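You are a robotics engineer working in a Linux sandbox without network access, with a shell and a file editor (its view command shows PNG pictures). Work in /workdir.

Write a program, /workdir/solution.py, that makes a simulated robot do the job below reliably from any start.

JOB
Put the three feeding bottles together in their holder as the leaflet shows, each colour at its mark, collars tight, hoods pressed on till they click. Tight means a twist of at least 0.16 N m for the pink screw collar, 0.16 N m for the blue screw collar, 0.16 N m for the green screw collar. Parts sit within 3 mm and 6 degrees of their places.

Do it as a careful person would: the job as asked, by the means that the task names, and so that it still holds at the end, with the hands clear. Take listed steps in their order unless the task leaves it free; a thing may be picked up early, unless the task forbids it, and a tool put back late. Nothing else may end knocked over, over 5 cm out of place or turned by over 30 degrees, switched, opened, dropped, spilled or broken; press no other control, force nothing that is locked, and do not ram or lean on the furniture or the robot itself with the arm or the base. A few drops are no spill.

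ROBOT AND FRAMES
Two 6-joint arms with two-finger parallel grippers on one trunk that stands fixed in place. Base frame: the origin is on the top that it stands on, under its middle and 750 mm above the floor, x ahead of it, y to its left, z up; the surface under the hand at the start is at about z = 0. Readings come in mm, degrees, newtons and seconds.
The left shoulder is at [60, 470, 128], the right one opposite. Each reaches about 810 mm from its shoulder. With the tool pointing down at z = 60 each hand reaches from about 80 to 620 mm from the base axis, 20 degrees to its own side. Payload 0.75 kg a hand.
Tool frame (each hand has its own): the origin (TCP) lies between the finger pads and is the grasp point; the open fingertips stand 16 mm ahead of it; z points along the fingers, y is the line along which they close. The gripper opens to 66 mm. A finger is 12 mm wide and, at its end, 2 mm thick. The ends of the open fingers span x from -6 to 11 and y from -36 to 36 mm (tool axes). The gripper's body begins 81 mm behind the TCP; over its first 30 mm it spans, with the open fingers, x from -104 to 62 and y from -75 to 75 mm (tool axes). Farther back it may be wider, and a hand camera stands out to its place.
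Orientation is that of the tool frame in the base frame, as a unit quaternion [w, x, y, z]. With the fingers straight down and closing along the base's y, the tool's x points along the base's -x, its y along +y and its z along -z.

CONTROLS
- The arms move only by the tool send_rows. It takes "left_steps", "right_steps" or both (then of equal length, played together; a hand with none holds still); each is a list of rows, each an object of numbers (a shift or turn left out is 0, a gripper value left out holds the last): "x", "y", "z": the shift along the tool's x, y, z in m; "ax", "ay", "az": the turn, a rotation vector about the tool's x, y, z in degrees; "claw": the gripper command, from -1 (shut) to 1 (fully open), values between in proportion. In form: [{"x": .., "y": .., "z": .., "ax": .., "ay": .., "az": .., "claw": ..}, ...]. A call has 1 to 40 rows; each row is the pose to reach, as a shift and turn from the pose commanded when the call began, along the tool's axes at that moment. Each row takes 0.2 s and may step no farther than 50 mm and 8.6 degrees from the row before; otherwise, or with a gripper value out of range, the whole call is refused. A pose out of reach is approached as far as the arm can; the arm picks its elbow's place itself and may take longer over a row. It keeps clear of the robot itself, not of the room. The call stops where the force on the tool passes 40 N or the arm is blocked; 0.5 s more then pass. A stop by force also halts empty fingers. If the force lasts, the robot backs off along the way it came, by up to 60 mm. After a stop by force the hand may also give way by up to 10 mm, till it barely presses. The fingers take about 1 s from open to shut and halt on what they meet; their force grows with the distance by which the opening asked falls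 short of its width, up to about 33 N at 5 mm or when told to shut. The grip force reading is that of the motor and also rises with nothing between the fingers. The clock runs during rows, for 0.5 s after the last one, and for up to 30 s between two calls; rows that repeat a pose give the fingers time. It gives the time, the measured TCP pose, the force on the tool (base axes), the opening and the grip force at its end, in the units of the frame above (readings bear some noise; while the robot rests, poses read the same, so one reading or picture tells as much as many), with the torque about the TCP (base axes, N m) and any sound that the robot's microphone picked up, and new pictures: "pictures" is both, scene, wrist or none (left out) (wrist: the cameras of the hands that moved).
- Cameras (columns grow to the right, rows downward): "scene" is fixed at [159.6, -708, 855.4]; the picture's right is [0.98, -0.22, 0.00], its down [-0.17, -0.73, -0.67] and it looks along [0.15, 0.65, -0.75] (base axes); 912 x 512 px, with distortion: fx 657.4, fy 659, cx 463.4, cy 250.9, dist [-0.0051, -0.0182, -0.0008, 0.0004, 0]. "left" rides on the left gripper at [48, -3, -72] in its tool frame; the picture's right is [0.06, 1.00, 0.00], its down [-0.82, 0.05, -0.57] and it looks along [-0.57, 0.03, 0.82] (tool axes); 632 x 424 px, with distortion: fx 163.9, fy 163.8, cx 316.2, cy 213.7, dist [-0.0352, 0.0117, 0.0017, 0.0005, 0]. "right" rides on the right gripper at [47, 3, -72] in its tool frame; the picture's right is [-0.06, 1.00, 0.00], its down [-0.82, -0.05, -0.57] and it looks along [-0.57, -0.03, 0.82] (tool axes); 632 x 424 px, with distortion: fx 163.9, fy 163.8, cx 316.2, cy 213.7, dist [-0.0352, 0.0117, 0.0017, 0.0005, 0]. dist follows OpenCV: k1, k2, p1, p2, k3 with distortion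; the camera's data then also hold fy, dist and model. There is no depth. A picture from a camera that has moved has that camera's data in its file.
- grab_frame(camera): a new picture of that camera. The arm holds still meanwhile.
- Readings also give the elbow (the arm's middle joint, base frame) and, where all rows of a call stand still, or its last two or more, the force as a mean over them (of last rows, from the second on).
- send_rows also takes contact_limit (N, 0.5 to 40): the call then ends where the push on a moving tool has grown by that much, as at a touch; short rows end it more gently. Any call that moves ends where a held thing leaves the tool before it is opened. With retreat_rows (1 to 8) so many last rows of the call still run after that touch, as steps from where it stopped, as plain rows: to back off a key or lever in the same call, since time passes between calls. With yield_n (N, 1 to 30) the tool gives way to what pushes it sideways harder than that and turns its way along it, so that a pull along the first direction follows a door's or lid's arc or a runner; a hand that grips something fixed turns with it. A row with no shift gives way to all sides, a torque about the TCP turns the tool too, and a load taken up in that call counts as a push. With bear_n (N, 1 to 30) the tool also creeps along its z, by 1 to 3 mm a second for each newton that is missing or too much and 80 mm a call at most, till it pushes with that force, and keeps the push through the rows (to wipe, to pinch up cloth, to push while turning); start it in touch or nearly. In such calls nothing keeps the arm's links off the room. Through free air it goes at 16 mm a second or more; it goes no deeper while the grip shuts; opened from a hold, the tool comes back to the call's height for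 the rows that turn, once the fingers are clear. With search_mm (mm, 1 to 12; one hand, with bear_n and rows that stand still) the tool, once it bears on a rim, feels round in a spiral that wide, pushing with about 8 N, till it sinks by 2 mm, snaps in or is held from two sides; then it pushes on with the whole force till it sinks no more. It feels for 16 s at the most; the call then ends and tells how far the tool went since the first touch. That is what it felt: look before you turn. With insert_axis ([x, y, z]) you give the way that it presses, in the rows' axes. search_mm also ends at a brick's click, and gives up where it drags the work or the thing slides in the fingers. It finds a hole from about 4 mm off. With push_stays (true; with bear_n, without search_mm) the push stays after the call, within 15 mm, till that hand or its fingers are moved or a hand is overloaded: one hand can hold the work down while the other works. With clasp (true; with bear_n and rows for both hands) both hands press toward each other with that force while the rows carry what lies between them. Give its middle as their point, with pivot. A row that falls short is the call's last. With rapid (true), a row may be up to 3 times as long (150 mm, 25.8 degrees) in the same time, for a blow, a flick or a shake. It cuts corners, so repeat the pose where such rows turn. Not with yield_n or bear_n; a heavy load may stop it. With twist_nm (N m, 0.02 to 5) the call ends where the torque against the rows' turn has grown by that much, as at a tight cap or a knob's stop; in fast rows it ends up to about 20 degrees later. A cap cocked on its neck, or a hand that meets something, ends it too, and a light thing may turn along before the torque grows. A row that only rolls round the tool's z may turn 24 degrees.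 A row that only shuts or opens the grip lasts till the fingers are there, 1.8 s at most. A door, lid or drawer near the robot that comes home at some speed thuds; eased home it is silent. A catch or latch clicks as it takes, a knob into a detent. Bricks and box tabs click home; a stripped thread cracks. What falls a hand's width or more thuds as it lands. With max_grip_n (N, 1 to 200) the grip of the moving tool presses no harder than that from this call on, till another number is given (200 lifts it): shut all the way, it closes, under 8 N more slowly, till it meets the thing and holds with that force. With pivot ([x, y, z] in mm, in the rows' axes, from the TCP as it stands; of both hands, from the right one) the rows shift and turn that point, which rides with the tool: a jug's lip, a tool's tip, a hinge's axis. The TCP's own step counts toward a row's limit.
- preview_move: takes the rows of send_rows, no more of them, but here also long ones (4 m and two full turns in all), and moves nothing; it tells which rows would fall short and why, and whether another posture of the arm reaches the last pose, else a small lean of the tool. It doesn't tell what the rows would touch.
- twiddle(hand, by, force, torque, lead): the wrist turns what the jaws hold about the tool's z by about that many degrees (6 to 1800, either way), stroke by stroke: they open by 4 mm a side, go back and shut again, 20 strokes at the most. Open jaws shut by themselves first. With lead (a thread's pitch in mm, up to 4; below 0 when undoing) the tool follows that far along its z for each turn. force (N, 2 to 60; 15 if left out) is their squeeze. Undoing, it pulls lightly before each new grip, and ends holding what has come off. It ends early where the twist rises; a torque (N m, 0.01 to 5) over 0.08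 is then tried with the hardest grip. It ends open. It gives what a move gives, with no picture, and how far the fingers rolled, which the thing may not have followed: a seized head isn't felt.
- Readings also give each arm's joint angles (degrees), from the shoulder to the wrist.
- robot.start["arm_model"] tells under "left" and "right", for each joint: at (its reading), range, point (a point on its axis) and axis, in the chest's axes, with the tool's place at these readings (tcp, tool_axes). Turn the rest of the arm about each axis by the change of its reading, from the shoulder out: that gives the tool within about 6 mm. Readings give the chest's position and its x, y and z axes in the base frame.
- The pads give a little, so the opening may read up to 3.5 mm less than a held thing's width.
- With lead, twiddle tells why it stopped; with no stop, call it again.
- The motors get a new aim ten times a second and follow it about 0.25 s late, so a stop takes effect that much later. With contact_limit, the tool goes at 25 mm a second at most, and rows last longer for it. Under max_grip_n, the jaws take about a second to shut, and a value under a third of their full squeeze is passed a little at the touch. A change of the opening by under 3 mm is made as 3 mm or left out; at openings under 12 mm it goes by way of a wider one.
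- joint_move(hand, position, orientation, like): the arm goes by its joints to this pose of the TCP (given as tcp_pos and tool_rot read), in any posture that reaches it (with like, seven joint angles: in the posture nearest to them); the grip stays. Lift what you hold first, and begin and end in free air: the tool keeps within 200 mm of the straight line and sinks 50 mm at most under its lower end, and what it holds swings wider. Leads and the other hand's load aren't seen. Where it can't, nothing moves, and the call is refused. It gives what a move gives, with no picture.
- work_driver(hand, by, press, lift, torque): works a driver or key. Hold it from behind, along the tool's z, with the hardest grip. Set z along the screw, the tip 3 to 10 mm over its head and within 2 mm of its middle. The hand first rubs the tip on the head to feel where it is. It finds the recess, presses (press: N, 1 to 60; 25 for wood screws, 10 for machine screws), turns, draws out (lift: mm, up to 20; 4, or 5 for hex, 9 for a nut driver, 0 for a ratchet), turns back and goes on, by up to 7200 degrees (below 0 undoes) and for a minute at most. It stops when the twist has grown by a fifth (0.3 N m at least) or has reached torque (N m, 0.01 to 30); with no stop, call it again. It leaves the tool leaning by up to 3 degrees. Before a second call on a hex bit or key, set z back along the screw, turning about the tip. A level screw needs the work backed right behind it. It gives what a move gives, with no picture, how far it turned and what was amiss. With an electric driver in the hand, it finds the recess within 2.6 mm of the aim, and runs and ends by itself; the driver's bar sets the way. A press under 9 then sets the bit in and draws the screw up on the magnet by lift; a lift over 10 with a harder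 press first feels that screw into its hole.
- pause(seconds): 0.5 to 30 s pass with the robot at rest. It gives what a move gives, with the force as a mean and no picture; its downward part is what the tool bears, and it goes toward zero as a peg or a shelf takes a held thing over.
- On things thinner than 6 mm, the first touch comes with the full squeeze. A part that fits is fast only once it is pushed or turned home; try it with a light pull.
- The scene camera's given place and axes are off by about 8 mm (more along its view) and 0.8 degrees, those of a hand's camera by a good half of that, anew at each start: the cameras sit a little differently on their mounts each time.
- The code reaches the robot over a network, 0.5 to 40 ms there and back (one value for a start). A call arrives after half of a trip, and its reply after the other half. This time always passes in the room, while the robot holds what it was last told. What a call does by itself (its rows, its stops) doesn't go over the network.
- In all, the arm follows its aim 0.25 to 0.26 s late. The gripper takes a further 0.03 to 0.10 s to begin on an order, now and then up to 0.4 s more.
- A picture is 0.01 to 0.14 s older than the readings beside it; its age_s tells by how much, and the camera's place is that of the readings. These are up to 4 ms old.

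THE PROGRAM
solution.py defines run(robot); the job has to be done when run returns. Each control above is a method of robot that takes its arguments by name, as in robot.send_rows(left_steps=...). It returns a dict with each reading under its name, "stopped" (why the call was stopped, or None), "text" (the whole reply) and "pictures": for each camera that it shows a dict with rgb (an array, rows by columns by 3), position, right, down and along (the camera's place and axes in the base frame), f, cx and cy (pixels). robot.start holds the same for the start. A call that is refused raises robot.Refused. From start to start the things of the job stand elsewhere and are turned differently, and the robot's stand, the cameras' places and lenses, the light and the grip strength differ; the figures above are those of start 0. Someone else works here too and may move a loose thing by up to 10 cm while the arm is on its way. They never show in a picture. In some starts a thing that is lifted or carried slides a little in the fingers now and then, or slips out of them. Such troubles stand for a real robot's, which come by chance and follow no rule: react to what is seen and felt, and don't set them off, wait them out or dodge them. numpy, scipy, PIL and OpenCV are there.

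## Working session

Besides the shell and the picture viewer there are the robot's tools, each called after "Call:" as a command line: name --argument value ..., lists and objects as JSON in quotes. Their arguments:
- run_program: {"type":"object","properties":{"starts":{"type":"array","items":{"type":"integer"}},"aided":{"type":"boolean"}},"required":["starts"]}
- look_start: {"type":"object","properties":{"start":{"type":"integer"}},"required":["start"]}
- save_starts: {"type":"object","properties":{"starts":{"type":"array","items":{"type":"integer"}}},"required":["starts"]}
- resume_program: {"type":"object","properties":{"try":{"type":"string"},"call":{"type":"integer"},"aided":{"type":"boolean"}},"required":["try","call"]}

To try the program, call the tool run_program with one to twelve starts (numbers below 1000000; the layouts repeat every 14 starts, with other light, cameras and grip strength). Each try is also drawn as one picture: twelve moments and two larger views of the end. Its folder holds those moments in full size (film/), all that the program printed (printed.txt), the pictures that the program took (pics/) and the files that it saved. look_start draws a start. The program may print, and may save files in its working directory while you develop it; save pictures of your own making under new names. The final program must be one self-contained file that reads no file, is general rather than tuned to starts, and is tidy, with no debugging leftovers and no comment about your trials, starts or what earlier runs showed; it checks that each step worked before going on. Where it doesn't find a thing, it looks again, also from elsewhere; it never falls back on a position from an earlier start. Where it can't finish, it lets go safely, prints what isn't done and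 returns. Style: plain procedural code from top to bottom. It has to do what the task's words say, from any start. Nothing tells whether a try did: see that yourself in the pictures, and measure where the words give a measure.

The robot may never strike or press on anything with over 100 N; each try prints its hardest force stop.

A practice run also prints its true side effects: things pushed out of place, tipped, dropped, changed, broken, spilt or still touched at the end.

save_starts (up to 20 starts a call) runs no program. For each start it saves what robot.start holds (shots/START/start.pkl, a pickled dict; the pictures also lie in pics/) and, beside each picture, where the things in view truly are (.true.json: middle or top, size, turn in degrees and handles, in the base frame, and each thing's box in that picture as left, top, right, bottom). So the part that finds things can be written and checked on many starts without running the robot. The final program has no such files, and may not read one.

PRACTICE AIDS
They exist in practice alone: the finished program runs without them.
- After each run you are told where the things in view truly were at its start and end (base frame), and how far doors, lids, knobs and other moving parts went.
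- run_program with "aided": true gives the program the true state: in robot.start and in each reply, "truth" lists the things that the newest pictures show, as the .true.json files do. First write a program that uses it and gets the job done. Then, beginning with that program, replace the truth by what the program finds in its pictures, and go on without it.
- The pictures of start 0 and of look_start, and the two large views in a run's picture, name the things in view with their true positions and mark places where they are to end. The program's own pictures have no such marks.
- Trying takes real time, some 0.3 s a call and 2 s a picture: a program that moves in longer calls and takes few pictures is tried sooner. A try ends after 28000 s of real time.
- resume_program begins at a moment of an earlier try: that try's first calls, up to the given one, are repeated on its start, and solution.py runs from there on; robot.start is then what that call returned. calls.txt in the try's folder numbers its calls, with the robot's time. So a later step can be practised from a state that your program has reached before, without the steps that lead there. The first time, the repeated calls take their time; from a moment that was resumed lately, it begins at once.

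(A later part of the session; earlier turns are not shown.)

View /workdir/view/s.png

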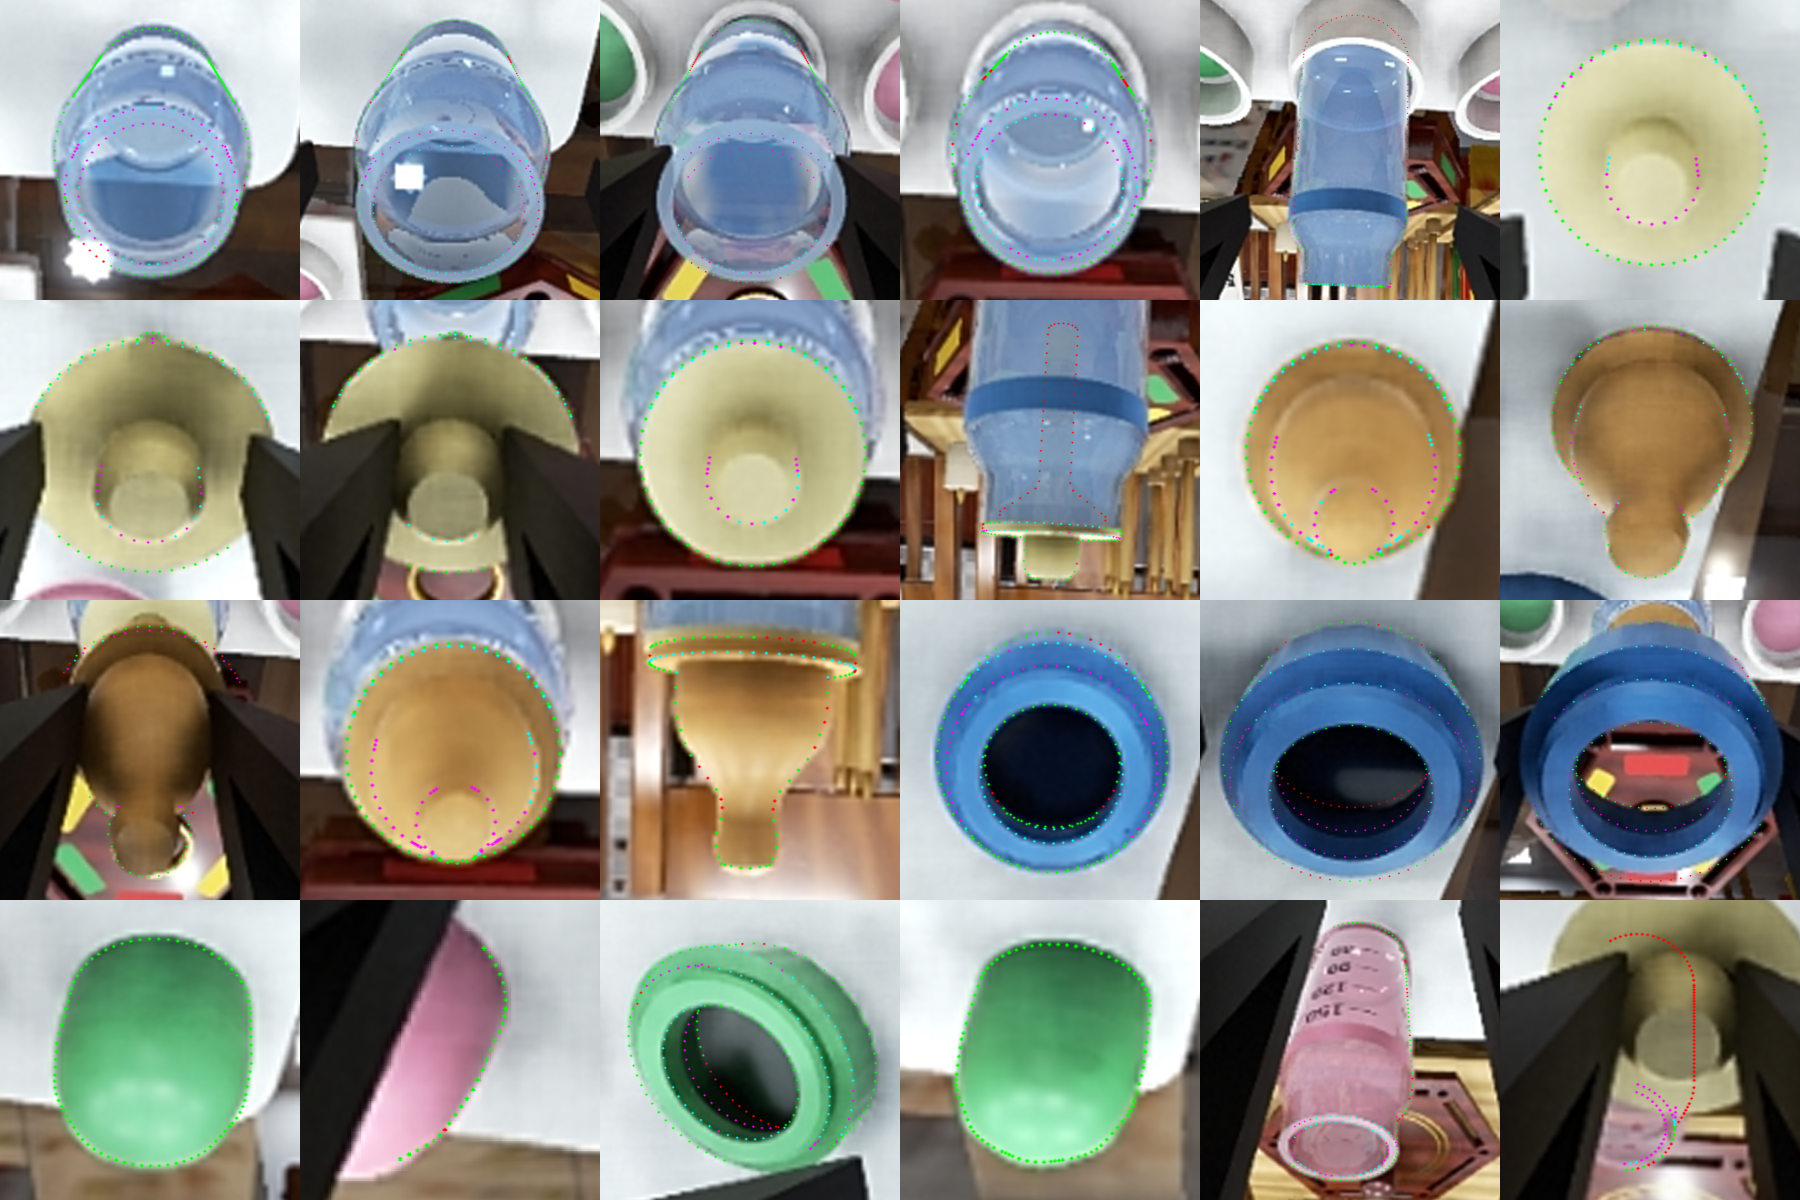

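```bash
cd /workdir; ls; wc -l src/*.py *.py
```

```text
__pycache__
calib1.py
calib2.py
data.py
dev0.py
exp1.py
fing.py
kin.py
kin0.py
off.py
pics
poses004.pkl
rec.py
rect.py
runs
sag.py
sheet.py
shots
solution.py
src
start0
t1.py
truthtab.py
view
vis0.py
  223 src/a_motion.py
  353 src/b_vision.py
  103 calib1.py
   44 calib2.py
   14 data.py
   45 dev0.py
   30 exp1.py
   15 fing.py
   20 kin.py
   15 kin0.py
   34 off.py
   16 rec.py
   18 rect.py
   22 sag.py
   19 sheet.py
   17 solution.py
   11 t1.py
   21 truthtab.py
   64 vis0.py
 1084 total
```

```bash
cd /workdir; cat src/a_motion.py
```

```text
import cv2
import numpy as np
from scipy.spatial.transform import Rotation

HANDS = ('left', 'right')
UP = np.array([0.0, 0.0, 1.0])
DOWN = np.diag([-1.0, 1.0, -1.0])
FULL_OPENING = 66.0

# The arm at zero readings: the step to each joint (mm), then to the TCP.
LINKS = np.array([[0, 0, 0], [0, 0, 0], [59.55, 0, 300], [0, 0, 200], [0, 0, 100], [0, 0, 104.7], [0, 0, 95.1]], float)
JOINT_LOW = np.array([-170, -100, 12, -170, -100, -170.0])
JOINT_HIGH = np.array([170, 66, 172, 170, 122, 170.0])
FRICTION = np.array([0.08, 0.42, 0.38, 0.15, 0.18, 0.15])

robot = None
reading = {}
arms = {}


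# ---------------------------------------------------------------- geometry

def turn(vector):
    """Rotation matrix of a rotation vector given in degrees."""
    return cv2.Rodrigues(np.radians(np.asarray(vector, float)))[0]


def turn_vector(matrix):
    return Rotation.from_matrix(matrix).as_rotvec(degrees=True)


def unit(vector):
    return vector / np.maximum(np.linalg.norm(vector, axis=-1, keepdims=True), 1e-9)


def length(vector):
    return float(np.linalg.norm(vector))


def wrap(angle):
    return (angle + 180.0) % 360.0 - 180.0


def ramp(value, zero, one):
    return np.clip((value - zero) / (one - zero), 0.0, 1.0)


def swing(a, b):
    """The shortest rotation that takes direction a to direction b."""
    axis = np.cross(a, b)
    if length(axis) < 1e-9:
        return np.eye(3) if a @ b > 0 else turn(180 * unit(np.cross(a, [0.3, 0.9, 0.1])))
    return turn(unit(axis) * np.degrees(np.arctan2(length(axis), a @ b)))


def angle_between(a, b):
    return float(np.degrees(np.arctan2(length(np.cross(a, b)), a @ b)))


def downward(yaw):
    """Tool straight down, its camera looking along the given heading."""
    return turn([0, 0, yaw]) @ DOWN


def yaw_of(rot):
    return float(np.degrees(np.arctan2(-rot[0, 1], rot[1, 1])))


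# ---------------------------------------------------------------- kinematics

def chain(hand, q):
    """TCP position and rotation, and each joint's point and axis."""
    arm = arms[hand]
    place, rot, points, axes = arm['shoulder'], np.eye(3), [], []
    for k, axis in enumerate(arm['axes']):
        place = place + rot @ LINKS[k]
        points.append(place)
        axes.append(rot @ axis)
        rot = rot @ turn(axis * q[k])
    return place + rot @ LINKS[6], rot, np.array(points), np.array(axes)


def solve_joints(hand, place, rot):
    """Joint angles (elbow up, wrist bent down) for a TCP pose; None if out of reach."""
    arm = arms[hand]
    side = arm['axes'][0][2]
    wrist = place - rot[:, 2] * (LINKS[5, 2] + LINKS[6, 2]) - arm['shoulder']
    upper, fore = length(LINKS[2]), LINKS[3, 2] + LINKS[4, 2]
    bend = (wrist @ wrist - upper ** 2 - fore ** 2) / (2 * upper * fore)
    if abs(bend) > 0.9995:
        return None
    bend = np.arccos(bend)
    kink = np.arctan2(LINKS[2, 0], LINKS[2, 2])
    lean = np.arctan2(np.hypot(wrist[0], wrist[1]), wrist[2]) - np.arctan2(fore * np.sin(bend), upper + fore * np.cos(bend))
    pan, shoulder, elbow = np.degrees([np.arctan2(wrist[1], wrist[0]), lean - kink, bend + kink])
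    local = (turn([0, 0, pan]) @ turn([0, shoulder + elbow, 0])).T @ rot
    twist, pitch, roll = np.degrees([np.arctan2(local[1, 2], local[0, 2]), np.arccos(np.clip(local[2, 2], -1, 1)),
                                     np.arctan2(local[2, 1], -local[2, 0])])
    return np.array([side * pan, shoulder, elbow, side * twist, pitch, side * roll])


def joints_for(hand, place, rot):
    """The readings at which the calibrated TCP has this pose; None if it can't."""
    q = solve_joints(hand, np.asarray(place, float), rot)
    if q is None:
        return None
    q = q - joint_errors(hand, q)
    return q if np.all((q > JOINT_LOW) & (q < JOINT_HIGH)) and q[4] > 8 and abs(q[3]) < 120 else None


def joint_errors(hand, q):
    return arms[hand]['offsets']


def read_pose(hand, state):
    w, x, y, z = state[hand + '_tool_rot']
    return np.array(state[hand + '_tcp_pos'], float), Rotation.from_quat([x, y, z, w]).as_matrix()


def read_joints(hand, state):
    """Joint readings, refined by the TCP reading, which has finer steps."""
    q = np.delete(np.array(state[hand + '_joint angles'], float), 2)
    fine = solve_joints(hand, *read_pose(hand, state))
    return fine if fine is not None and np.abs(fine - q).max() < 0.3 else q


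def tool_pose(hand):
    """Where the tool truly is, by the calibration."""
    q = read_joints(hand, reading)
    return chain(hand, q + joint_errors(hand, q))[:2]


# ---------------------------------------------------------------- motion

def lead(q, rubbing):
    """How far the joints' aim has to be ahead of them, against sag and friction."""
    stretch = ramp(q[1], -15.0, 35.0)
    sag = np.array([0, 0.15 + 0.75 * stretch, -0.6, 0, 1.2, 0])
    return rubbing * FRICTION * [1, 1 + 0.4 * stretch, 1, 1, 1, 1] - sag


def row_between(start, end):
    shift = start[1].T @ (end[0] - start[0]) / 1000
    return dict(zip(('x', 'y', 'z', 'ax', 'ay', 'az'), map(float, np.r_[shift, turn_vector(start[1].T @ end[1])])))


def send(hand, rows, **options):
    result = robot.send_rows(**{hand + '_steps': rows}, **options)
    reading.update(result)
    return result


def path_to(start, end, step, spin=6.0):
    shift, rotation = end[0] - start[0], turn_vector(end[1] @ start[1].T)
    count = int(max(1, np.ceil(length(shift) / step), np.ceil(length(rotation) / spin)))
    return [(start[0] + shift * k / count, turn(rotation * k / count) @ start[1]) for k in range(1, count + 1)]


def claw_for(opening):
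    return float(np.clip(2 * opening / FULL_OPENING - 1, -1, 1))


def follow(hand, poses, opening=None, **options):
    """Run the tool through these poses, one row each. Gives why it was stopped, or None."""
    arm = arms[hand]
    targets = [joints_for(hand, *pose) for pose in poses]
    if any(q is None for q in targets):
        raise Trouble('the %s hand cannot reach %s' % (hand, np.round(poses[-1][0])))
    while targets:
        before = read_joints(hand, reading)
        origin = chain(hand, before + lead(before, arm['rubbing']))[:2]
        last, rows = origin, []
        while targets and len(rows) < 36:
            q = targets.pop(0)
            arm['rubbing'] = np.clip(arm['rubbing'] + (q - before) / 0.12, -1, 1)
            aim = chain(hand, q + lead(q, arm['rubbing']))[:2]
            rows += [row_between(origin, pose) for pose in path_to(last, aim, 48.0, 8.3)]
            before, last = q, aim
        if opening is not None:
            rows[0]['claw'] = claw_for(opening)
        stopped = send(hand, rows, **options)['stopped']
        if stopped:
            arm['rubbing'] = np.zeros(6)
            return stopped
    return None


def move(hand, place, rot, step=35.0, **options):
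    return follow(hand, path_to(tool_pose(hand), (np.asarray(place, float), rot), step), **options)


def settle(hand, place, rot, within=0.8, tries=4):
    """Correct the tool's pose until it is within so many mm of the aim."""
    for _ in range(tries):
        now = tool_pose(hand)
        miss = now[0] - place
        if length(miss * [1, 1, 0.6]) < within and length(turn_vector(now[1] @ rot.T)) < within:
            return
        move(hand, place, rot)


def grip(hand, opening, force=200, rows=1):
    send(hand, [{'claw': claw_for(opening)}] * rows, max_grip_n=force)
    return reading[hand + '_grip_width']


class Trouble(Exception):
    pass


def set_up(the_robot):
    global robot
    robot = the_robot
    reading.clear()
    reading.update(robot.start)
    for hand in HANDS:
        model = robot.start['arm_model'][hand]
        side = np.sign(model['axis'][0][2])
        axes = np.array([[0, 0, side], [0, 1, 0], [0, 1, 0], [0, 0, side], [0, 1, 0], [0, 0, side]], float)
        arms[hand] = {'shoulder': np.array(robot.start['chest position']) + model['point'][1], 'axes': axes,
                      'offsets': np.zeros(6), 'rubbing': np.zeros(6), 'whites': []}
        mount = compose(invert(read_pose(hand, robot.start)), camera_reading(robot.start['pictures'][hand]))
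        arms[hand].update(read_mount=mount, mount=mount)
```

```bash
cd /workdir; cat src/b_vision.py; cat rec.py off.py data.py t1.py sheet.py exp1.py
```

```text
# ---------------------------------------------------------------- what the things look like

COLOURS = ('pink', 'blue', 'green')
HUES = {'pink': (332, 17), 'blue': (209, 16), 'green': (137, 24), 'amber': (37, 9), 'cream': (56, 12)}

# Outlines (radius, height) of the round parts, from the axis at the foot round the outside to the top.
PROFILES = {
    'bottle': [(0, 0), (23.5, 0), (25.5, 3), (25.5, 85), (23.5, 92), (19, 98), (19, 112), (16, 112), (16, 98), (0, 98)],
    'tube': [(0, 0), (4.5, 0), (4.5, 48), (15, 56), (15, 60), (19.5, 60), (19.5, 62), (7.5, 62), (7.5, 71), (5.5, 74), (0, 74)],
    'teat': [(0, 20), (11, 10), (12, 0), (19, 0), (19, 2.5), (14, 2.5), (14, 11), (11.5, 18), (5, 26), (4.5, 29), (5.8, 34), (4.5, 38), (0, 39)],
    'collar': [(14.5, 17), (21, 17), (21, 0), (24.5, 0), (24.5, 18), (21.5, 18), (21.5, 25), (14.5, 25), (14.5, 17)],
    'hood': [(0, 38), (21, 20), (22, 0), (24, 0), (24, 18), (22.5, 28), (17.5, 36), (9, 41), (0, 42.5)],
}
HEIGHTS = {kind: max(z for _, z in profile) for kind, profile in PROFILES.items()}
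RADII = {kind: max(r for r, _ in profile) for kind, profile in PROFILES.items()}

# The holder in its own frame: x runs from the pink pocket to the green one.
POCKETS = {colour: np.array([82.0 * (k - 1), 6.0, 0.0]) for k, colour in enumerate(COLOURS)}
PLATE, POCKET_INNER, POCKET_OUTER, POCKET_TOP = (125.0, 47.0, 10.2), 26.4, 31.9, 33.0
DISC_RADIUS, MARK_HEIGHT, BAR_OFFSET, BAR_HALF = 22.0, 12.0, -42.0, (24.8, 6.8)

# Edges of the finger on the tool's +y side, y counted from its pad: two points and the way out of the finger.
FINGER_EDGES = [((7.5, 2, 16), (18, 30, -25), (1, 0, 0)), ((7.5, 0, 16), (-3, 0, 16), (0, -1, 0)),
                ((-3, 0, 16), (-15, 0, -35), (0, -1, 0))]


# ---------------------------------------------------------------- pictures

def to_pixels(view, points):
    """Pixels of points given in the camera's frame."""
    lens = view['lens']
    k1, k2, p1, p2, k3 = lens['dist']
    depth = np.maximum(points[..., 2], 1e-3)
    x, y = points[..., 0] / depth, points[..., 1] / depth
    r = np.minimum(x * x + y * y, 12.0)
    scale = 1 + r * (k1 + r * (k2 + r * k3))
    return np.stack([lens['f'] * (x * scale + 2 * p1 * x * y + p2 * (r + 2 * x * x)) + lens['cx'],
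                     lens['fy'] * (y * scale + p1 * (r + 2 * y * y) + 2 * p2 * x * y) + lens['cy']], -1)


def project(view, points):
    place, rot = view['camera']
    return to_pixels(view, (points - place) @ rot)


def at_height(view, pixels, height):
    """Where the rays through these pixels meet the level of that height."""
    lens = view['lens']
    matrix = np.array([[lens['f'], 0, lens['cx']], [0, lens['fy'], lens['cy']], [0, 0, 1]])
    flat = cv2.undistortPointsIter(np.asarray(pixels, float).reshape(-1, 1, 2), matrix, np.array(lens['dist'], float),
                                   None, None, (cv2.TERM_CRITERIA_COUNT, 15, 0)).reshape(-1, 2)
    place, rot = view['camera']
    rays = np.c_[flat, np.ones(len(flat))] @ rot.T
    return place + rays * ((height - place[2]) / np.minimum(rays[:, 2], -1e-3))[:, None]


def sample(image, pixels):
    grid = np.clip(pixels, -9, 2000).astype(np.float32).reshape(-1, pixels.shape[-2], 2)
    return cv2.remap(image, grid, None, cv2.INTER_LINEAR, borderMode=cv2.BORDER_REPLICATE).reshape(
        pixels.shape[:-1] + image.shape[2:])


def camera_reading(picture):
    u, _, v = np.linalg.svd(np.array([picture['right'], picture['down'], picture['along']], float).T)
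    return np.array(picture['position'], float), u @ v


def compose(outer, inner):
    return outer[0] + outer[1] @ inner[0], outer[1] @ inner[1]


def invert(pose):
    return -pose[1].T @ pose[0], pose[1].T


def aim_view(view):
    """Work out where the tool and the camera were, by the present calibration."""
    hand, q = view['hand'], view['joints']
    view['tool'] = chain(hand, q + joint_errors(hand, q))[:2]
    view['camera'] = compose(view['tool'], arms[hand]['mount'])


def finger_mask(view, shape):
    """1 where the hand itself, or the picture's border, hides the scene."""
    mask = np.ones(shape, np.uint8)
    mask[2:-2, 2:-2] = 0
    place, rot = arms[view['hand']]['mount']
    near, far = np.array(FINGER_EDGES[0][:2], float), np.array(FINGER_EDGES[2][:2], float)
    for side in (-1, 1):
        corners = np.array([far[1], far[0], FINGER_EDGES[1][0], near[0], near[1]]) + [0, view['opening'] / 2, 0]
        pixels = to_pixels(view, (corners * [1, side, 1] - place) @ rot)
        border = shape[1] * (side + 1) / 2
        below = pixels[0] + unit(pixels[0] - pixels[1]) * shape[0]
        outline = np.vstack([below, pixels, [border, pixels[-1, 1] - 14], [border, below[1]]])
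        cv2.fillPoly(mask, [np.round(outline).astype(np.int32)], 1)
    mask[int(0.8 * shape[0]):] = 1
    return cv2.dilate(mask, np.ones((5, 5), np.uint8)).astype(np.float32)


def make_view(hand, picture, opening):
    """A hand camera's picture, white balanced, with how well each pixel fits each colour."""
    image = cv2.GaussianBlur(picture['rgb'].astype(np.float32) / 255, (0, 0), 0.6)
    thin = image[:image.shape[0] // 2:2, ::2].reshape(-1, 3)
    pale = thin[(thin.min(1) > 0.55) & (thin.max(1) < 0.95) & (np.ptp(thin, axis=1) < 0.16 * thin.max(1))]
    if len(pale) > 300:
        bright = pale[pale.sum(1) >= np.median(pale.sum(1))]
        arms[hand]['whites'].append(np.median(bright / bright.mean(1, keepdims=True), axis=0))
    if arms[hand]['whites']:
        image /= np.median(arms[hand]['whites'], axis=0).astype(np.float32)
    hue, saturation, value = cv2.split(cv2.cvtColor(image, cv2.COLOR_RGB2HSV))
    tinted = ramp(saturation, 0.08, 0.17) * ramp(value, 0.1, 0.2)
    maps = {name: tinted * ramp(np.abs(wrap(hue - middle)), 1.8 * width, width) for name, (middle, width) in HUES.items()}
    maps['amber'] *= ramp(saturation, 0.22, 0.35)
    maps['white'] = ramp(saturation, 0.25, 0.12) * ramp(value, 0.35, 0.6)
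    maps['dark'] = ramp(value, 0.42, 0.25)
    tool = compose(camera_reading(picture), invert(arms[hand]['read_mount']))
    q = solve_joints(hand, *tool)
    view = {'hand': hand, 'joints': read_joints(hand, reading) if q is None else q, 'opening': opening, 'image': image,
            'maps': maps, 'value': value, 'lens': {key: picture[key] for key in ('f', 'fy', 'cx', 'cy', 'dist')}}
    view['mask'] = finger_mask(view, value.shape)
    aim_view(view)
    return view


def look(hand):
    return make_view(hand, robot.grab_frame(camera=hand)['pictures'][hand], reading[hand + '_grip_width'])


# ---------------------------------------------------------------- outlines

def tint_of(thing):
    return {'tube': 'cream', 'teat': 'amber'}.get(thing['kind'], thing['colour'])


def middle_of(thing):
    return thing['place'] + thing['rot'][:, 2] * HEIGHTS.get(thing['kind'], 0) / 2


def crosses(profile, starts, ways, near, far):
    """Which rays (in a round part's frame) meet its surface between the parameters near and far."""
    (r0, z0), (r1, z1) = np.array(profile[:-1], float).T, np.array(profile[1:], float).T
    z1 = np.where(z1 == z0, z0 + 0.01, z1)
    slope = (r1 - r0) / (z1 - z0)
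    x, y, z = (starts[:, k:k + 1] for k in range(3))
    dx, dy, dz = (ways[:, k:k + 1] for k in range(3))
    radius, growth = r0 + slope * (z - z0), slope * dz
    a = dx * dx + dy * dy - growth * growth + 1e-12
    b, c = x * dx + y * dy - radius * growth, x * x + y * y - radius * radius
    square = b * b - a * c
    hit = np.zeros(square.shape, bool)
    for sign in (-1, 1):
        s = (-b + sign * np.sqrt(np.abs(square))) / a
        hit |= (square > 0) & (s > near) & (s < far) & ((z + s * dz - z0) * (z + s * dz - z1) <= 0)
    return hit.any(1)


def round_outline(thing, eye):
    """Points on the edges that a round part shows to the eye (all in the part's frame)."""
    profile = np.array(PROFILES[thing['kind']], float)
    runs = np.diff(profile, axis=0)
    faces = unit(np.c_[runs[:, 1], -runs[:, 0]])
    distance, bearing = max(np.hypot(eye[0], eye[1]), 1e-3), np.arctan2(eye[1], eye[0])
    spots = []
    for k, (radius, height) in enumerate(profile[:-1]):
        if radius > 0:
            around = np.linspace(0, 2 * np.pi, int(np.clip(3 * radius, 20, 64)), endpoint=False)
            toward = np.c_[distance * np.cos(around) - radius, np.full(len(around), eye[2] - height)]
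            if faces[k - 1, 0] * faces[k, 1] - faces[k - 1, 1] * faces[k, 0] > 0:
                front = [toward @ faces[k - 1] > 0, toward @ faces[k] > 0]
                sharp = faces[k - 1] @ faces[k] < 0.5
                for a in np.flatnonzero((front[0] != front[1]) | (front[0] & sharp)):
                    spots.append((radius, height, around[a], *unit(faces[k - 1] + faces[k]), 0, 0, front[0][a] == front[1][a]))
        if faces[k, 0] > 0.05:
            cosine = (radius - faces[k, 1] * (eye[2] - height) / faces[k, 0]) / distance
            count = int(np.ceil(length(runs[k]) / 3))
            for share in (np.arange(count) + 0.5) / count if abs(cosine) < 1 else []:
                for side in (-1, 1):
                    spots.append((*(profile[k] + share * runs[k]), side * np.arccos(cosine), *faces[k], *runs[k], 0))
    radius, height, around, out_r, out_z, run_r, run_z, crease = np.array(spots, float).T
    outward = np.c_[np.cos(around + bearing), np.sin(around + bearing), 0 * around]
    points = outward * radius[:, None] + height[:, None] * UP
    along = np.where((run_z == 0)[:, None], np.cross(UP, outward), outward * run_r[:, None] + run_z[:, None] * UP)
    bulge, sight = outward * out_r[:, None] + out_z[:, None] * UP, unit(eye - points)
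    normals = unit(np.cross(along, sight))
    normals *= np.where((normals * bulge).sum(1) < 0, -1, 1)[:, None]
    beside = points + np.where(crease[:, None] > 0, bulge, normals) * 0.4
    keep = ~crosses(profile, beside, sight, 0.0, 1e4)
    inner = (crease > 0) | crosses(profile, beside, sight, -1e4, 0.0)
    return points[keep], normals[keep], np.full(keep.sum(), tint_of(thing)), inner[keep]


def holder_outline(eye):
    """Points on the edges that the holder shows to the eye (all in the holder's frame)."""
    around = np.linspace(0, 2 * np.pi, 32, endpoint=False)
    ring = np.c_[np.cos(around), np.sin(around), 0 * around]
    pieces = []

    def box(middle, half, counts, tint):
        for axis in (0, 1):
            for side in (-1, 1):
                points = np.tile(middle, (counts[axis], 1))
                points[:, axis] += side * half[axis]
                points[:, 1 - axis] += np.linspace(-1, 1, counts[axis]) * (half[1 - axis] - 5)
                pieces.append((points, np.tile(side * np.eye(3)[axis], (counts[axis], 1)), tint, False))

    box(PLATE[2] * UP, PLATE, (12, 36), 'white')
    for colour, pocket in POCKETS.items():
        box(pocket + [0, BAR_OFFSET, MARK_HEIGHT], BAR_HALF, (3, 9), colour)
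        pieces.append((pocket + ring * DISC_RADIUS + MARK_HEIGHT * UP, ring, colour, False))
        pieces.append((pocket + ring * POCKET_INNER + POCKET_TOP * UP, -ring, 'white', True))
        pieces.append((pocket + ring * POCKET_OUTER + POCKET_TOP * UP, ring, 'white', True))
    points, normals = np.vstack([p[0] for p in pieces]), np.vstack([p[1] for p in pieces])
    tints, inner = (np.concatenate([np.full(len(p[0]), p[k]) for p in pieces]) for k in (2, 3))
    sight = unit(eye - points)
    keep = (tints != 'white') | inner | ((sight * normals).sum(1) < 0)
    for pocket in POCKETS.values():
        wall = [(POCKET_OUTER + 2, 12), (POCKET_OUTER + 2, POCKET_TOP), (POCKET_INNER - 1.5, POCKET_TOP), (POCKET_INNER - 1.5, 12)]
        keep &= inner | ~crosses(wall, points - pocket, sight, 0.0, 1e4)
    sideways = unit(np.cross(np.cross(UP, normals), sight))
    return points[keep], sideways[keep], tints[keep], inner[keep]


def finger_outline(opening, eye):
    """Points on the fingers' edges, in the tool's frame."""
    points, normals = [], []
    for side in (-1, 1):
        for start, end, out in np.array(FINGER_EDGES, float):
            shares = np.linspace(0.15, 0.85, int(length(end - start) / 2.2))[:, None]
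            spots = (start + shares * (end - start) + [0, opening / 2, 0]) * [1, side, 1]
            across = unit(np.cross((end - start) * [1, side, 1], eye - spots))
            points.append(spots)
            normals.append(across * np.sign(across @ (out * [1, side, 1]))[:, None])
    points = np.vstack(points)
    return points, np.vstack(normals), np.full(len(points), 'dark'), np.zeros(len(points), bool)


def hidden(points, eye, others):
    """Which points lie behind one of the other parts."""
    behind = np.zeros(len(points), bool)
    sight = unit(eye - points)
    for other in others:
        if other['kind'] in PROFILES:
            offset = middle_of(other) - points
            close = np.linalg.norm(np.cross(offset, sight), axis=1) < np.hypot(HEIGHTS[other['kind']] / 2, 28)
            if close.any():
                fat = [(r + 1.2 * (r > 0), z) for r, z in PROFILES[other['kind']]]
                behind[close] |= crosses(fat, (points[close] - other['place']) @ other['rot'], sight[close] @ other['rot'], 2.5, 1e4)
    return behind


# ---------------------------------------------------------------- fitting outlines to pictures

def find_edges(view, thing, reach, others=()):
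    """For each visible outline point, the three likeliest picture edges within reach (px) across it."""
    eye = view['camera'][0]
    local = (eye - thing['place']) @ thing['rot']
    if thing['kind'] == 'holder':
        points, normals, tints, inner = holder_outline(local)
    elif thing['kind'] == 'fingers':
        points, normals, tints, inner = finger_outline(view['opening'], local)
    else:
        points, normals, tints, inner = round_outline(thing, local)
    points, normals = thing['place'] + points @ thing['rot'].T, normals @ thing['rot'].T
    pixels = project(view, points)
    keep = ((points - eye) @ view['camera'][1][:, 2] > 12) & ~hidden(points, eye, others) & (points[:, 2] > thing.get('sunk', -99))
    if thing['kind'] != 'fingers':
        keep &= sample(view['mask'], pixels) < 0.01
    seen = keep[~inner].mean() if (~inner).any() else 0.0
    if reach > 4 or length(local) > 330:
        keep &= ~inner
    if keep.sum() < 8:
        return None
    points, normals, tints, inner, pixels = (array[keep] for array in (points, normals, tints, inner, pixels))
    slopes = np.stack([project(view, points + 0.01 * step) - pixels for step in np.eye(3)], -1) * 100
    tangent = np.einsum('nij,nj->ni', slopes, np.cross(normals, eye - points))
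    across = unit(np.c_[tangent[:, 1], -tangent[:, 0]])
    across *= np.sign(np.einsum('ni,nij,nj->n', across, slopes, normals))[:, None]

    steps = np.arange(-reach - 3, reach + 3.01, 0.5)
    spots = pixels[:, None] + steps[None, :, None] * across[:, None]
    colours = sample(view['image'], spots)
    contrast = np.linalg.norm(np.roll(colours, 2, 1) - np.roll(colours, -2, 1), axis=2)
    match = np.zeros(contrast.shape)
    for tint in set(tints):
        match[tints == tint] = sample(view['maps'][tint], spots[tints == tint])
    strength = contrast / (contrast + 0.08 * (0.3 + sample(view['value'], spots)))
    scores = ramp(strength, 0.25, 0.75) * np.roll(match, 4, 1) * np.where(inner[:, None], 0.3, 1 - 0.7 * np.roll(match, -4, 1))
    scores *= (contrast >= np.roll(contrast, 1, 1)) & (contrast > np.roll(contrast, -1, 1)) & (np.abs(steps) <= reach)
    if thing['kind'] != 'fingers':
        scores *= sample(view['mask'], spots) < 0.5
    best, row = np.clip(np.argsort(-scores, axis=1)[:, :3], 1, len(steps) - 2), np.arange(len(pixels))[:, None]
    before, peak, after = (contrast[row, best + k] for k in (-1, 0, 1))
    offsets = steps[best] + np.clip(0.25 * (before - after) / np.minimum(before - 2 * peak + after, -1e-6), -0.25, 0.25)
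    pull = np.einsum('ni,nij->nj', across, slopes)
    return {'pixels': pixels, 'offsets': offsets, 'scores': scores[row, best], 'inner': inner, 'seen': seen,
            'jacobian': np.c_[pull, np.radians(np.cross(points - middle_of(thing), pull))]}


def weigh_edges(edges, step, spread):
    """Information and gradient that the edges give on a step (mm, degrees) of the thing, and its support."""
    jacobian = edges['jacobian']
    misses = edges['offsets'] - (jacobian @ step)[:, None]
    weights = edges['scores'] * np.exp(-0.5 * (misses / spread) ** 2)
    weights /= weights.sum(1, keepdims=True) + 0.12
    weight = weights.sum(1)
    miss = (weights * misses).sum(1) / np.maximum(weight, 1e-9)
    outer = ~edges['inner']
    support = weight[outer].mean() if outer.any() else 0.0
    weight = np.where(outer, weight, 0.5 * weight) * min(1.0, 30 / len(weight)) / (0.5 * spread) ** 2
    # Blur makes a whole outline look a little wider or narrower: leave that out.
    jacobian = np.c_[jacobian, outer]
    information, gradient = jacobian.T @ (jacobian * weight[:, None]), jacobian.T @ (weight * miss)
    share = information[:6, 6] / (information[6, 6] + 1 / 0.25 ** 2)
    return information[:6, :6] - np.outer(share, information[6, :6]), gradient[:6] - share * gradient[6], support


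def shifted(thing, step):
    rotation, middle = turn(step[3:]), middle_of(thing)
    return dict(thing, place=middle + step[:3] + rotation @ (thing['place'] - middle), rot=rotation @ thing['rot'])


def difference(thing, other):
    """The step that takes one pose of a thing to another."""
    if thing['kind'] in PROFILES:
        return np.r_[middle_of(other) - middle_of(thing), turn_vector(swing(thing['rot'][:, 2], other['rot'][:, 2]))]
    return np.r_[other['place'] - thing['place'], turn_vector(other['rot'] @ thing['rot'].T)]


def doubt(across, up, tilt, spin=1.0, frame=np.eye(3)):
    """Prior information on a pose, from its standard deviations (mm, degrees) along a frame's axes."""
    both = np.kron(np.eye(2), frame)
    return both @ np.diag(1.0 / np.hstack([np.ones(2) * across, up, np.ones(2) * tilt, spin]) ** 2) @ both.T


def fit(thing, views, prior, reach=8, others=(), expected=None):
    """Move a thing until its outline lies on the views' edges. The result tells its support (0 to 1)."""
    expected = expected or thing
    stages = [(r, (r / 2, r / 3, r / 4)) for r in (16, 8) if r <= reach] + [(4, (2, 1.4, 1)), (2.5, (0.9, 0.8, 0.8))]
    for radius, spreads in stages:
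        found = [edges for edges in (find_edges(view, thing, radius, others) for view in views) if edges]
        if not found:
            return dict(thing, support=0.0, seen=0.0, information=np.zeros((6, 6)))
        step, home = np.zeros(6), difference(thing, expected)
        for spread in spreads:
            terms = [weigh_edges(edges, step, spread) for edges in found]
            information = sum(term[0] for term in terms)
            step += np.linalg.solve(information + prior, sum(term[1] for term in terms) + prior @ (home - step))
        thing = shifted(thing, step)
    seen = np.array([edges['seen'] for edges in found]) + 1e-6
    return dict(thing, support=float(np.average([term[2] for term in terms], weights=seen)), seen=float(seen.max()),
                information=information)
"""Development only: records all robot calls."""
import pickle, time, sys, traceback
class Rec:
    def __init__(s,robot):
        s.r=robot;s.start=robot.start;s.Refused=robot.Refused;s.log=[];s.truth=robot.start.get('truth');s.note(robot.start,'start',{})
    def note(s,r,kind,kw):
        d={k:v for k,v in r.items() if k not in('pictures',)}
        d['pics']={c:{k:v for k,v in p.items() if k!='rgb'} for c,p in (r.get('pictures') or {}).items()}
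        d['kind']=kind;d['n']=len(s.log);d['args']=kw;s.log.append(d)
        if r.get('truth'): s.truth=r['truth']
    def __getattr__(s,name):
        f=getattr(s.r,name)
        def call(**kw):
            r=f(**kw);s.note(r,name,kw);return r
        return call
    def save(s): pickle.dump(s.log,open('log.pkl','wb'))
"""Offline helpers: load the program's functions and a recorded run."""
import glob, pickle, sys, time
for _f in sorted(glob.glob('/workdir/src/*.py')): exec(compile(open(_f).read(),_f,'exec'))
import data
from sheet import sheet
np.set_printoptions(precision=2,suppress=True,linewidth=200)
class Fake: pass
def open_run(run,sel=None):
    log,pics=data.load(run)
    r=Fake();r.start=dict(log[0]);r.start['pictures']=log[0]['pics']
    if 'arm_model' not in r.start: r.start['arm_model']=pickle.load(open('/workdir/shots/0/start.pkl','rb'))['arm_model']
    set_up(r)
    return log,[p for p in pics if p['name']!='scene']
def view_of(p):
    reading.update(p['state']);v=make_view(p['name'],p,p['state'][p['name']+'_grip_width']);v['rgb']=p['rgb'];v['no']=p['no'];v['truth']=p['truth'];return v
def from_truth(t):
    n=t['name'].split();kind={'tube':'tube'}.get(n[-1],n[-1]);col=n[0] if n[0] in COLOURS else None
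    if kind=='holder': return dict(kind=kind,colour=None,place=np.array(t['centre'])*[1,1,0],rot=turn([0,0,t['yaw']]))
    if kind not in PROFILES: return None
    return dict(kind=kind,colour=col,place=np.array(t['centre'])-HEIGHTS[kind]/2*UP,rot=np.eye(3),tilt=t['tilt'])
def overlay(v,things,s=3,box=None,others=(),pad=25,edges=True):
    im=cv2.resize(v['rgb'][:,:,::-1],None,fx=s,fy=s,interpolation=cv2.INTER_CUBIC);allp=[]
    for t in things:
        e=find_edges(v,t,2.5,[o for o in others if o is not t])
        if not e: continue
        allp.append(e['pixels'])
        for u,i,sc,o in zip(e['pixels'],e['inner'],e['scores'],e['offsets']):
            good=(sc*np.exp(-.5*(o/.8)**2)).sum()>.15
            cv2.circle(im,(int(((u[0]+.5)*s-.5)*16),int(((u[1]+.5)*s-.5)*16)),18,((255,255,0) if good else (255,0,255)) if i else ((0,255,0) if good else (0,0,255)),-1,cv2.LINE_AA,4)
    if box=='auto' and allp:
        c=np.vstack(allp);m=(c.min(0)+c.max(0))/2;h=max(np.ptp(c,axis=0).max()/2+8,pad);box=np.r_[np.maximum(m-h,0),m+h]
        return cv2.resize(im[int(box[1]*s):int(box[3]*s),int(box[0]*s):int(box[2]*s)],(300,300),interpolation=cv2.INTER_AREA)
    if box is not None and not isinstance(box,str): im=im[int(box[1]*s):int(box[3]*s),int(box[0]*s):int(box[2]*s)]
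    return im
import pickle, glob, json, cv2, numpy as np, re
def load(run):
    d=glob.glob(f'/workdir/runs/{run}*')[0]
    log=pickle.load(open(d+'/log.pkl','rb'))
    files={c:sorted(glob.glob(d+f'/pics/*_{c}.png'),key=lambda f:int(f.split('/')[-1].split('_')[0])) for c in('left','right','scene')}
    idx={c:0 for c in files}; out=[]; state=None
    for e in log:
        if 'left_tcp_pos' in e: state=e
        for c,p in e['pics'].items():
            f=files[c][idx[c]]; idx[c]+=1
            p=dict(p); p['file']=f; p['name']=c; p['state']=state; p['truth']=e.get('truth'); p['no']=int(f.split('/')[-1].split('_')[0])
            p['rgb']=cv2.imread(f)[:,:,::-1].copy()
            out.append(p)
    return log,out
exec(open('/workdir/off.py').read())
log,pics=open_run('007')
a=arms['left'];a['offsets']=np.array([-.65,-.22,.18,1.8,-.2,-.89]);m=a['mount'];a['mount']=(m[0]+[-3.92,1.65,2.47],turn([.09,.21,.06])@m[1])
V={p['no']:view_of(p) for p in pics if p['name']=='left'}
print(np.array(a['whites']).std(0),np.median(a['whites'],0))
ims=[]
for no,name in[(6,'blue feed'),(9,'blue feed'),(29,'blue feed'),(35,'blue feed'),(39,'blue feed'),(48,'tube'),(51,'tube'),(64,'tube'),(78,'tube'),(81,'tube'),(91,'rubber'),(98,'rubber'),(112,'rubber'),(123,'rubber'),(127,'rubber'),(136,'blue scr'),(142,'blue scr'),(157,'blue scr'),(136,'green teat'),(136,'pink teat'),(136,'green scr'),(91,'green teat'),(48,'pink feed'),(60,'pink feed')]:
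    v=V[no];ts=[from_truth(t) for t in v['truth'] if name in t['name']];ts.sort(key=lambda t:length((t['place']-v['tool'][0])[:2]));t=ts[0]
    t0=time.time();f=fit(t,[v],doubt(3,1,1),8);print(no,name,difference(t,f),round(f['support'],2),round(f['seen'],2),np.sqrt(np.diag(np.linalg.inv(f['information']+doubt(9,9,9)))),round(time.time()-t0,3))
    ims.append(overlay(v,[f],s=5,box='auto'))
sheet(ims,6)
import cv2, numpy as np, sys
def sheet(ims,cols,scale=1.0,out='view/s.png',labels=None):
    ims=[cv2.resize(i,None,fx=scale,fy=scale,interpolation=cv2.INTER_CUBIC if scale>1 else cv2.INTER_AREA) if scale!=1 else i.copy() for i in ims]
    h=max(i.shape[0] for i in ims); w=max(i.shape[1] for i in ims)
    rows=(len(ims)+cols-1)//cols
    S=np.zeros((rows*h,cols*w,3),np.uint8)
    for k,i in enumerate(ims):
        if labels: cv2.putText(i,str(labels[k]),(3,14),cv2.FONT_HERSHEY_SIMPLEX,0.5,(0,255,255),1,cv2.LINE_AA)
        S[k//cols*h:k//cols*h+i.shape[0],k%cols*w:k%cols*w+i.shape[1]]=i
    cv2.imwrite(out,S)
if __name__=='__main__':
    import glob
    run=sys.argv[1]; cols=int(sys.argv[2]); scale=float(sys.argv[3]); crop=[int(v) for v in sys.argv[4].split(',')]
    fs=[]
    for n in sys.argv[5:]:
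        fs+=sorted(glob.glob(f'runs/{run}*/pics/{int(n):03d}_*.png'))
    ims=[cv2.imread(f) for f in fs]
    if len(crop)==4: ims=[i[crop[1]:crop[3],crop[0]:crop[2]] for i in ims]
    sheet(ims,cols,scale,labels=[f.split('/')[-1][:-4] for f in fs])
import sys; sys.path.insert(0,'/workdir')
exec(open('/workdir/src/a_motion.py').read())
from rec import Rec
np.set_printoptions(precision=2,suppress=True,linewidth=200)
L='left'
def P(*a): print(len(robot.log)-1,*a)
def tr(name,near=None):
    ts=[t for t in robot.truth if name in t['name']]
    if not ts: return None
    if near is not None: ts.sort(key=lambda t:length(np.array(t['centre'][:2])-near[:2]))
    return ts[0]
def show(name,near=None):
    t=tr(name,near);P(name,t and (t['centre'],t['yaw'],t['tilt']))
def st(tag,h=L):
    p,R=tool_pose(h);P(tag,p,'tilt',R[:2,2]*57.3,'yaw %.1f'%yaw_of(R),'F',reading[h+'_force'],'M',reading[h+'_moment'],'w',reading[h+'_grip_width'],reading[h+'_gripper_force'],reading['stopped'],extra())
def extra():
    return [l for l in reading['text'].split('\n') if not l.startswith(('left_','right_','chest','time','left joints','right joints'))]
def snap(c=L): return robot.grab_frame(camera=c)
def goto(p,R,h=L,within=.8,**kw):
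    p=np.array(p,float);s=move(h,p,R,**kw)
    e=tool_pose(h)[0]-p;n=len(robot.log)
    if not s: settle(h,p,R,within)
    P('  goto',p,e,tool_pose(h)[0]-p,len(robot.log)-n,s or '')
def side(c,z):
    R=turn([0,-50,0])@downward(0)
    goto(np.r_[c[:2],z+50]+[-50,0,0],downward(0),within=5)
    goto(np.r_[c[:2],z-10]+[-45,0,0],R,within=5);snap()
    goto(np.r_[c[:2],z+50]+[-50,0,0],downward(0),within=5)
def init(r):
    set_up(Rec(r));arms[L]['offsets']=np.array([-.65,-.22,.18,1.8,-.2,-.89])
```

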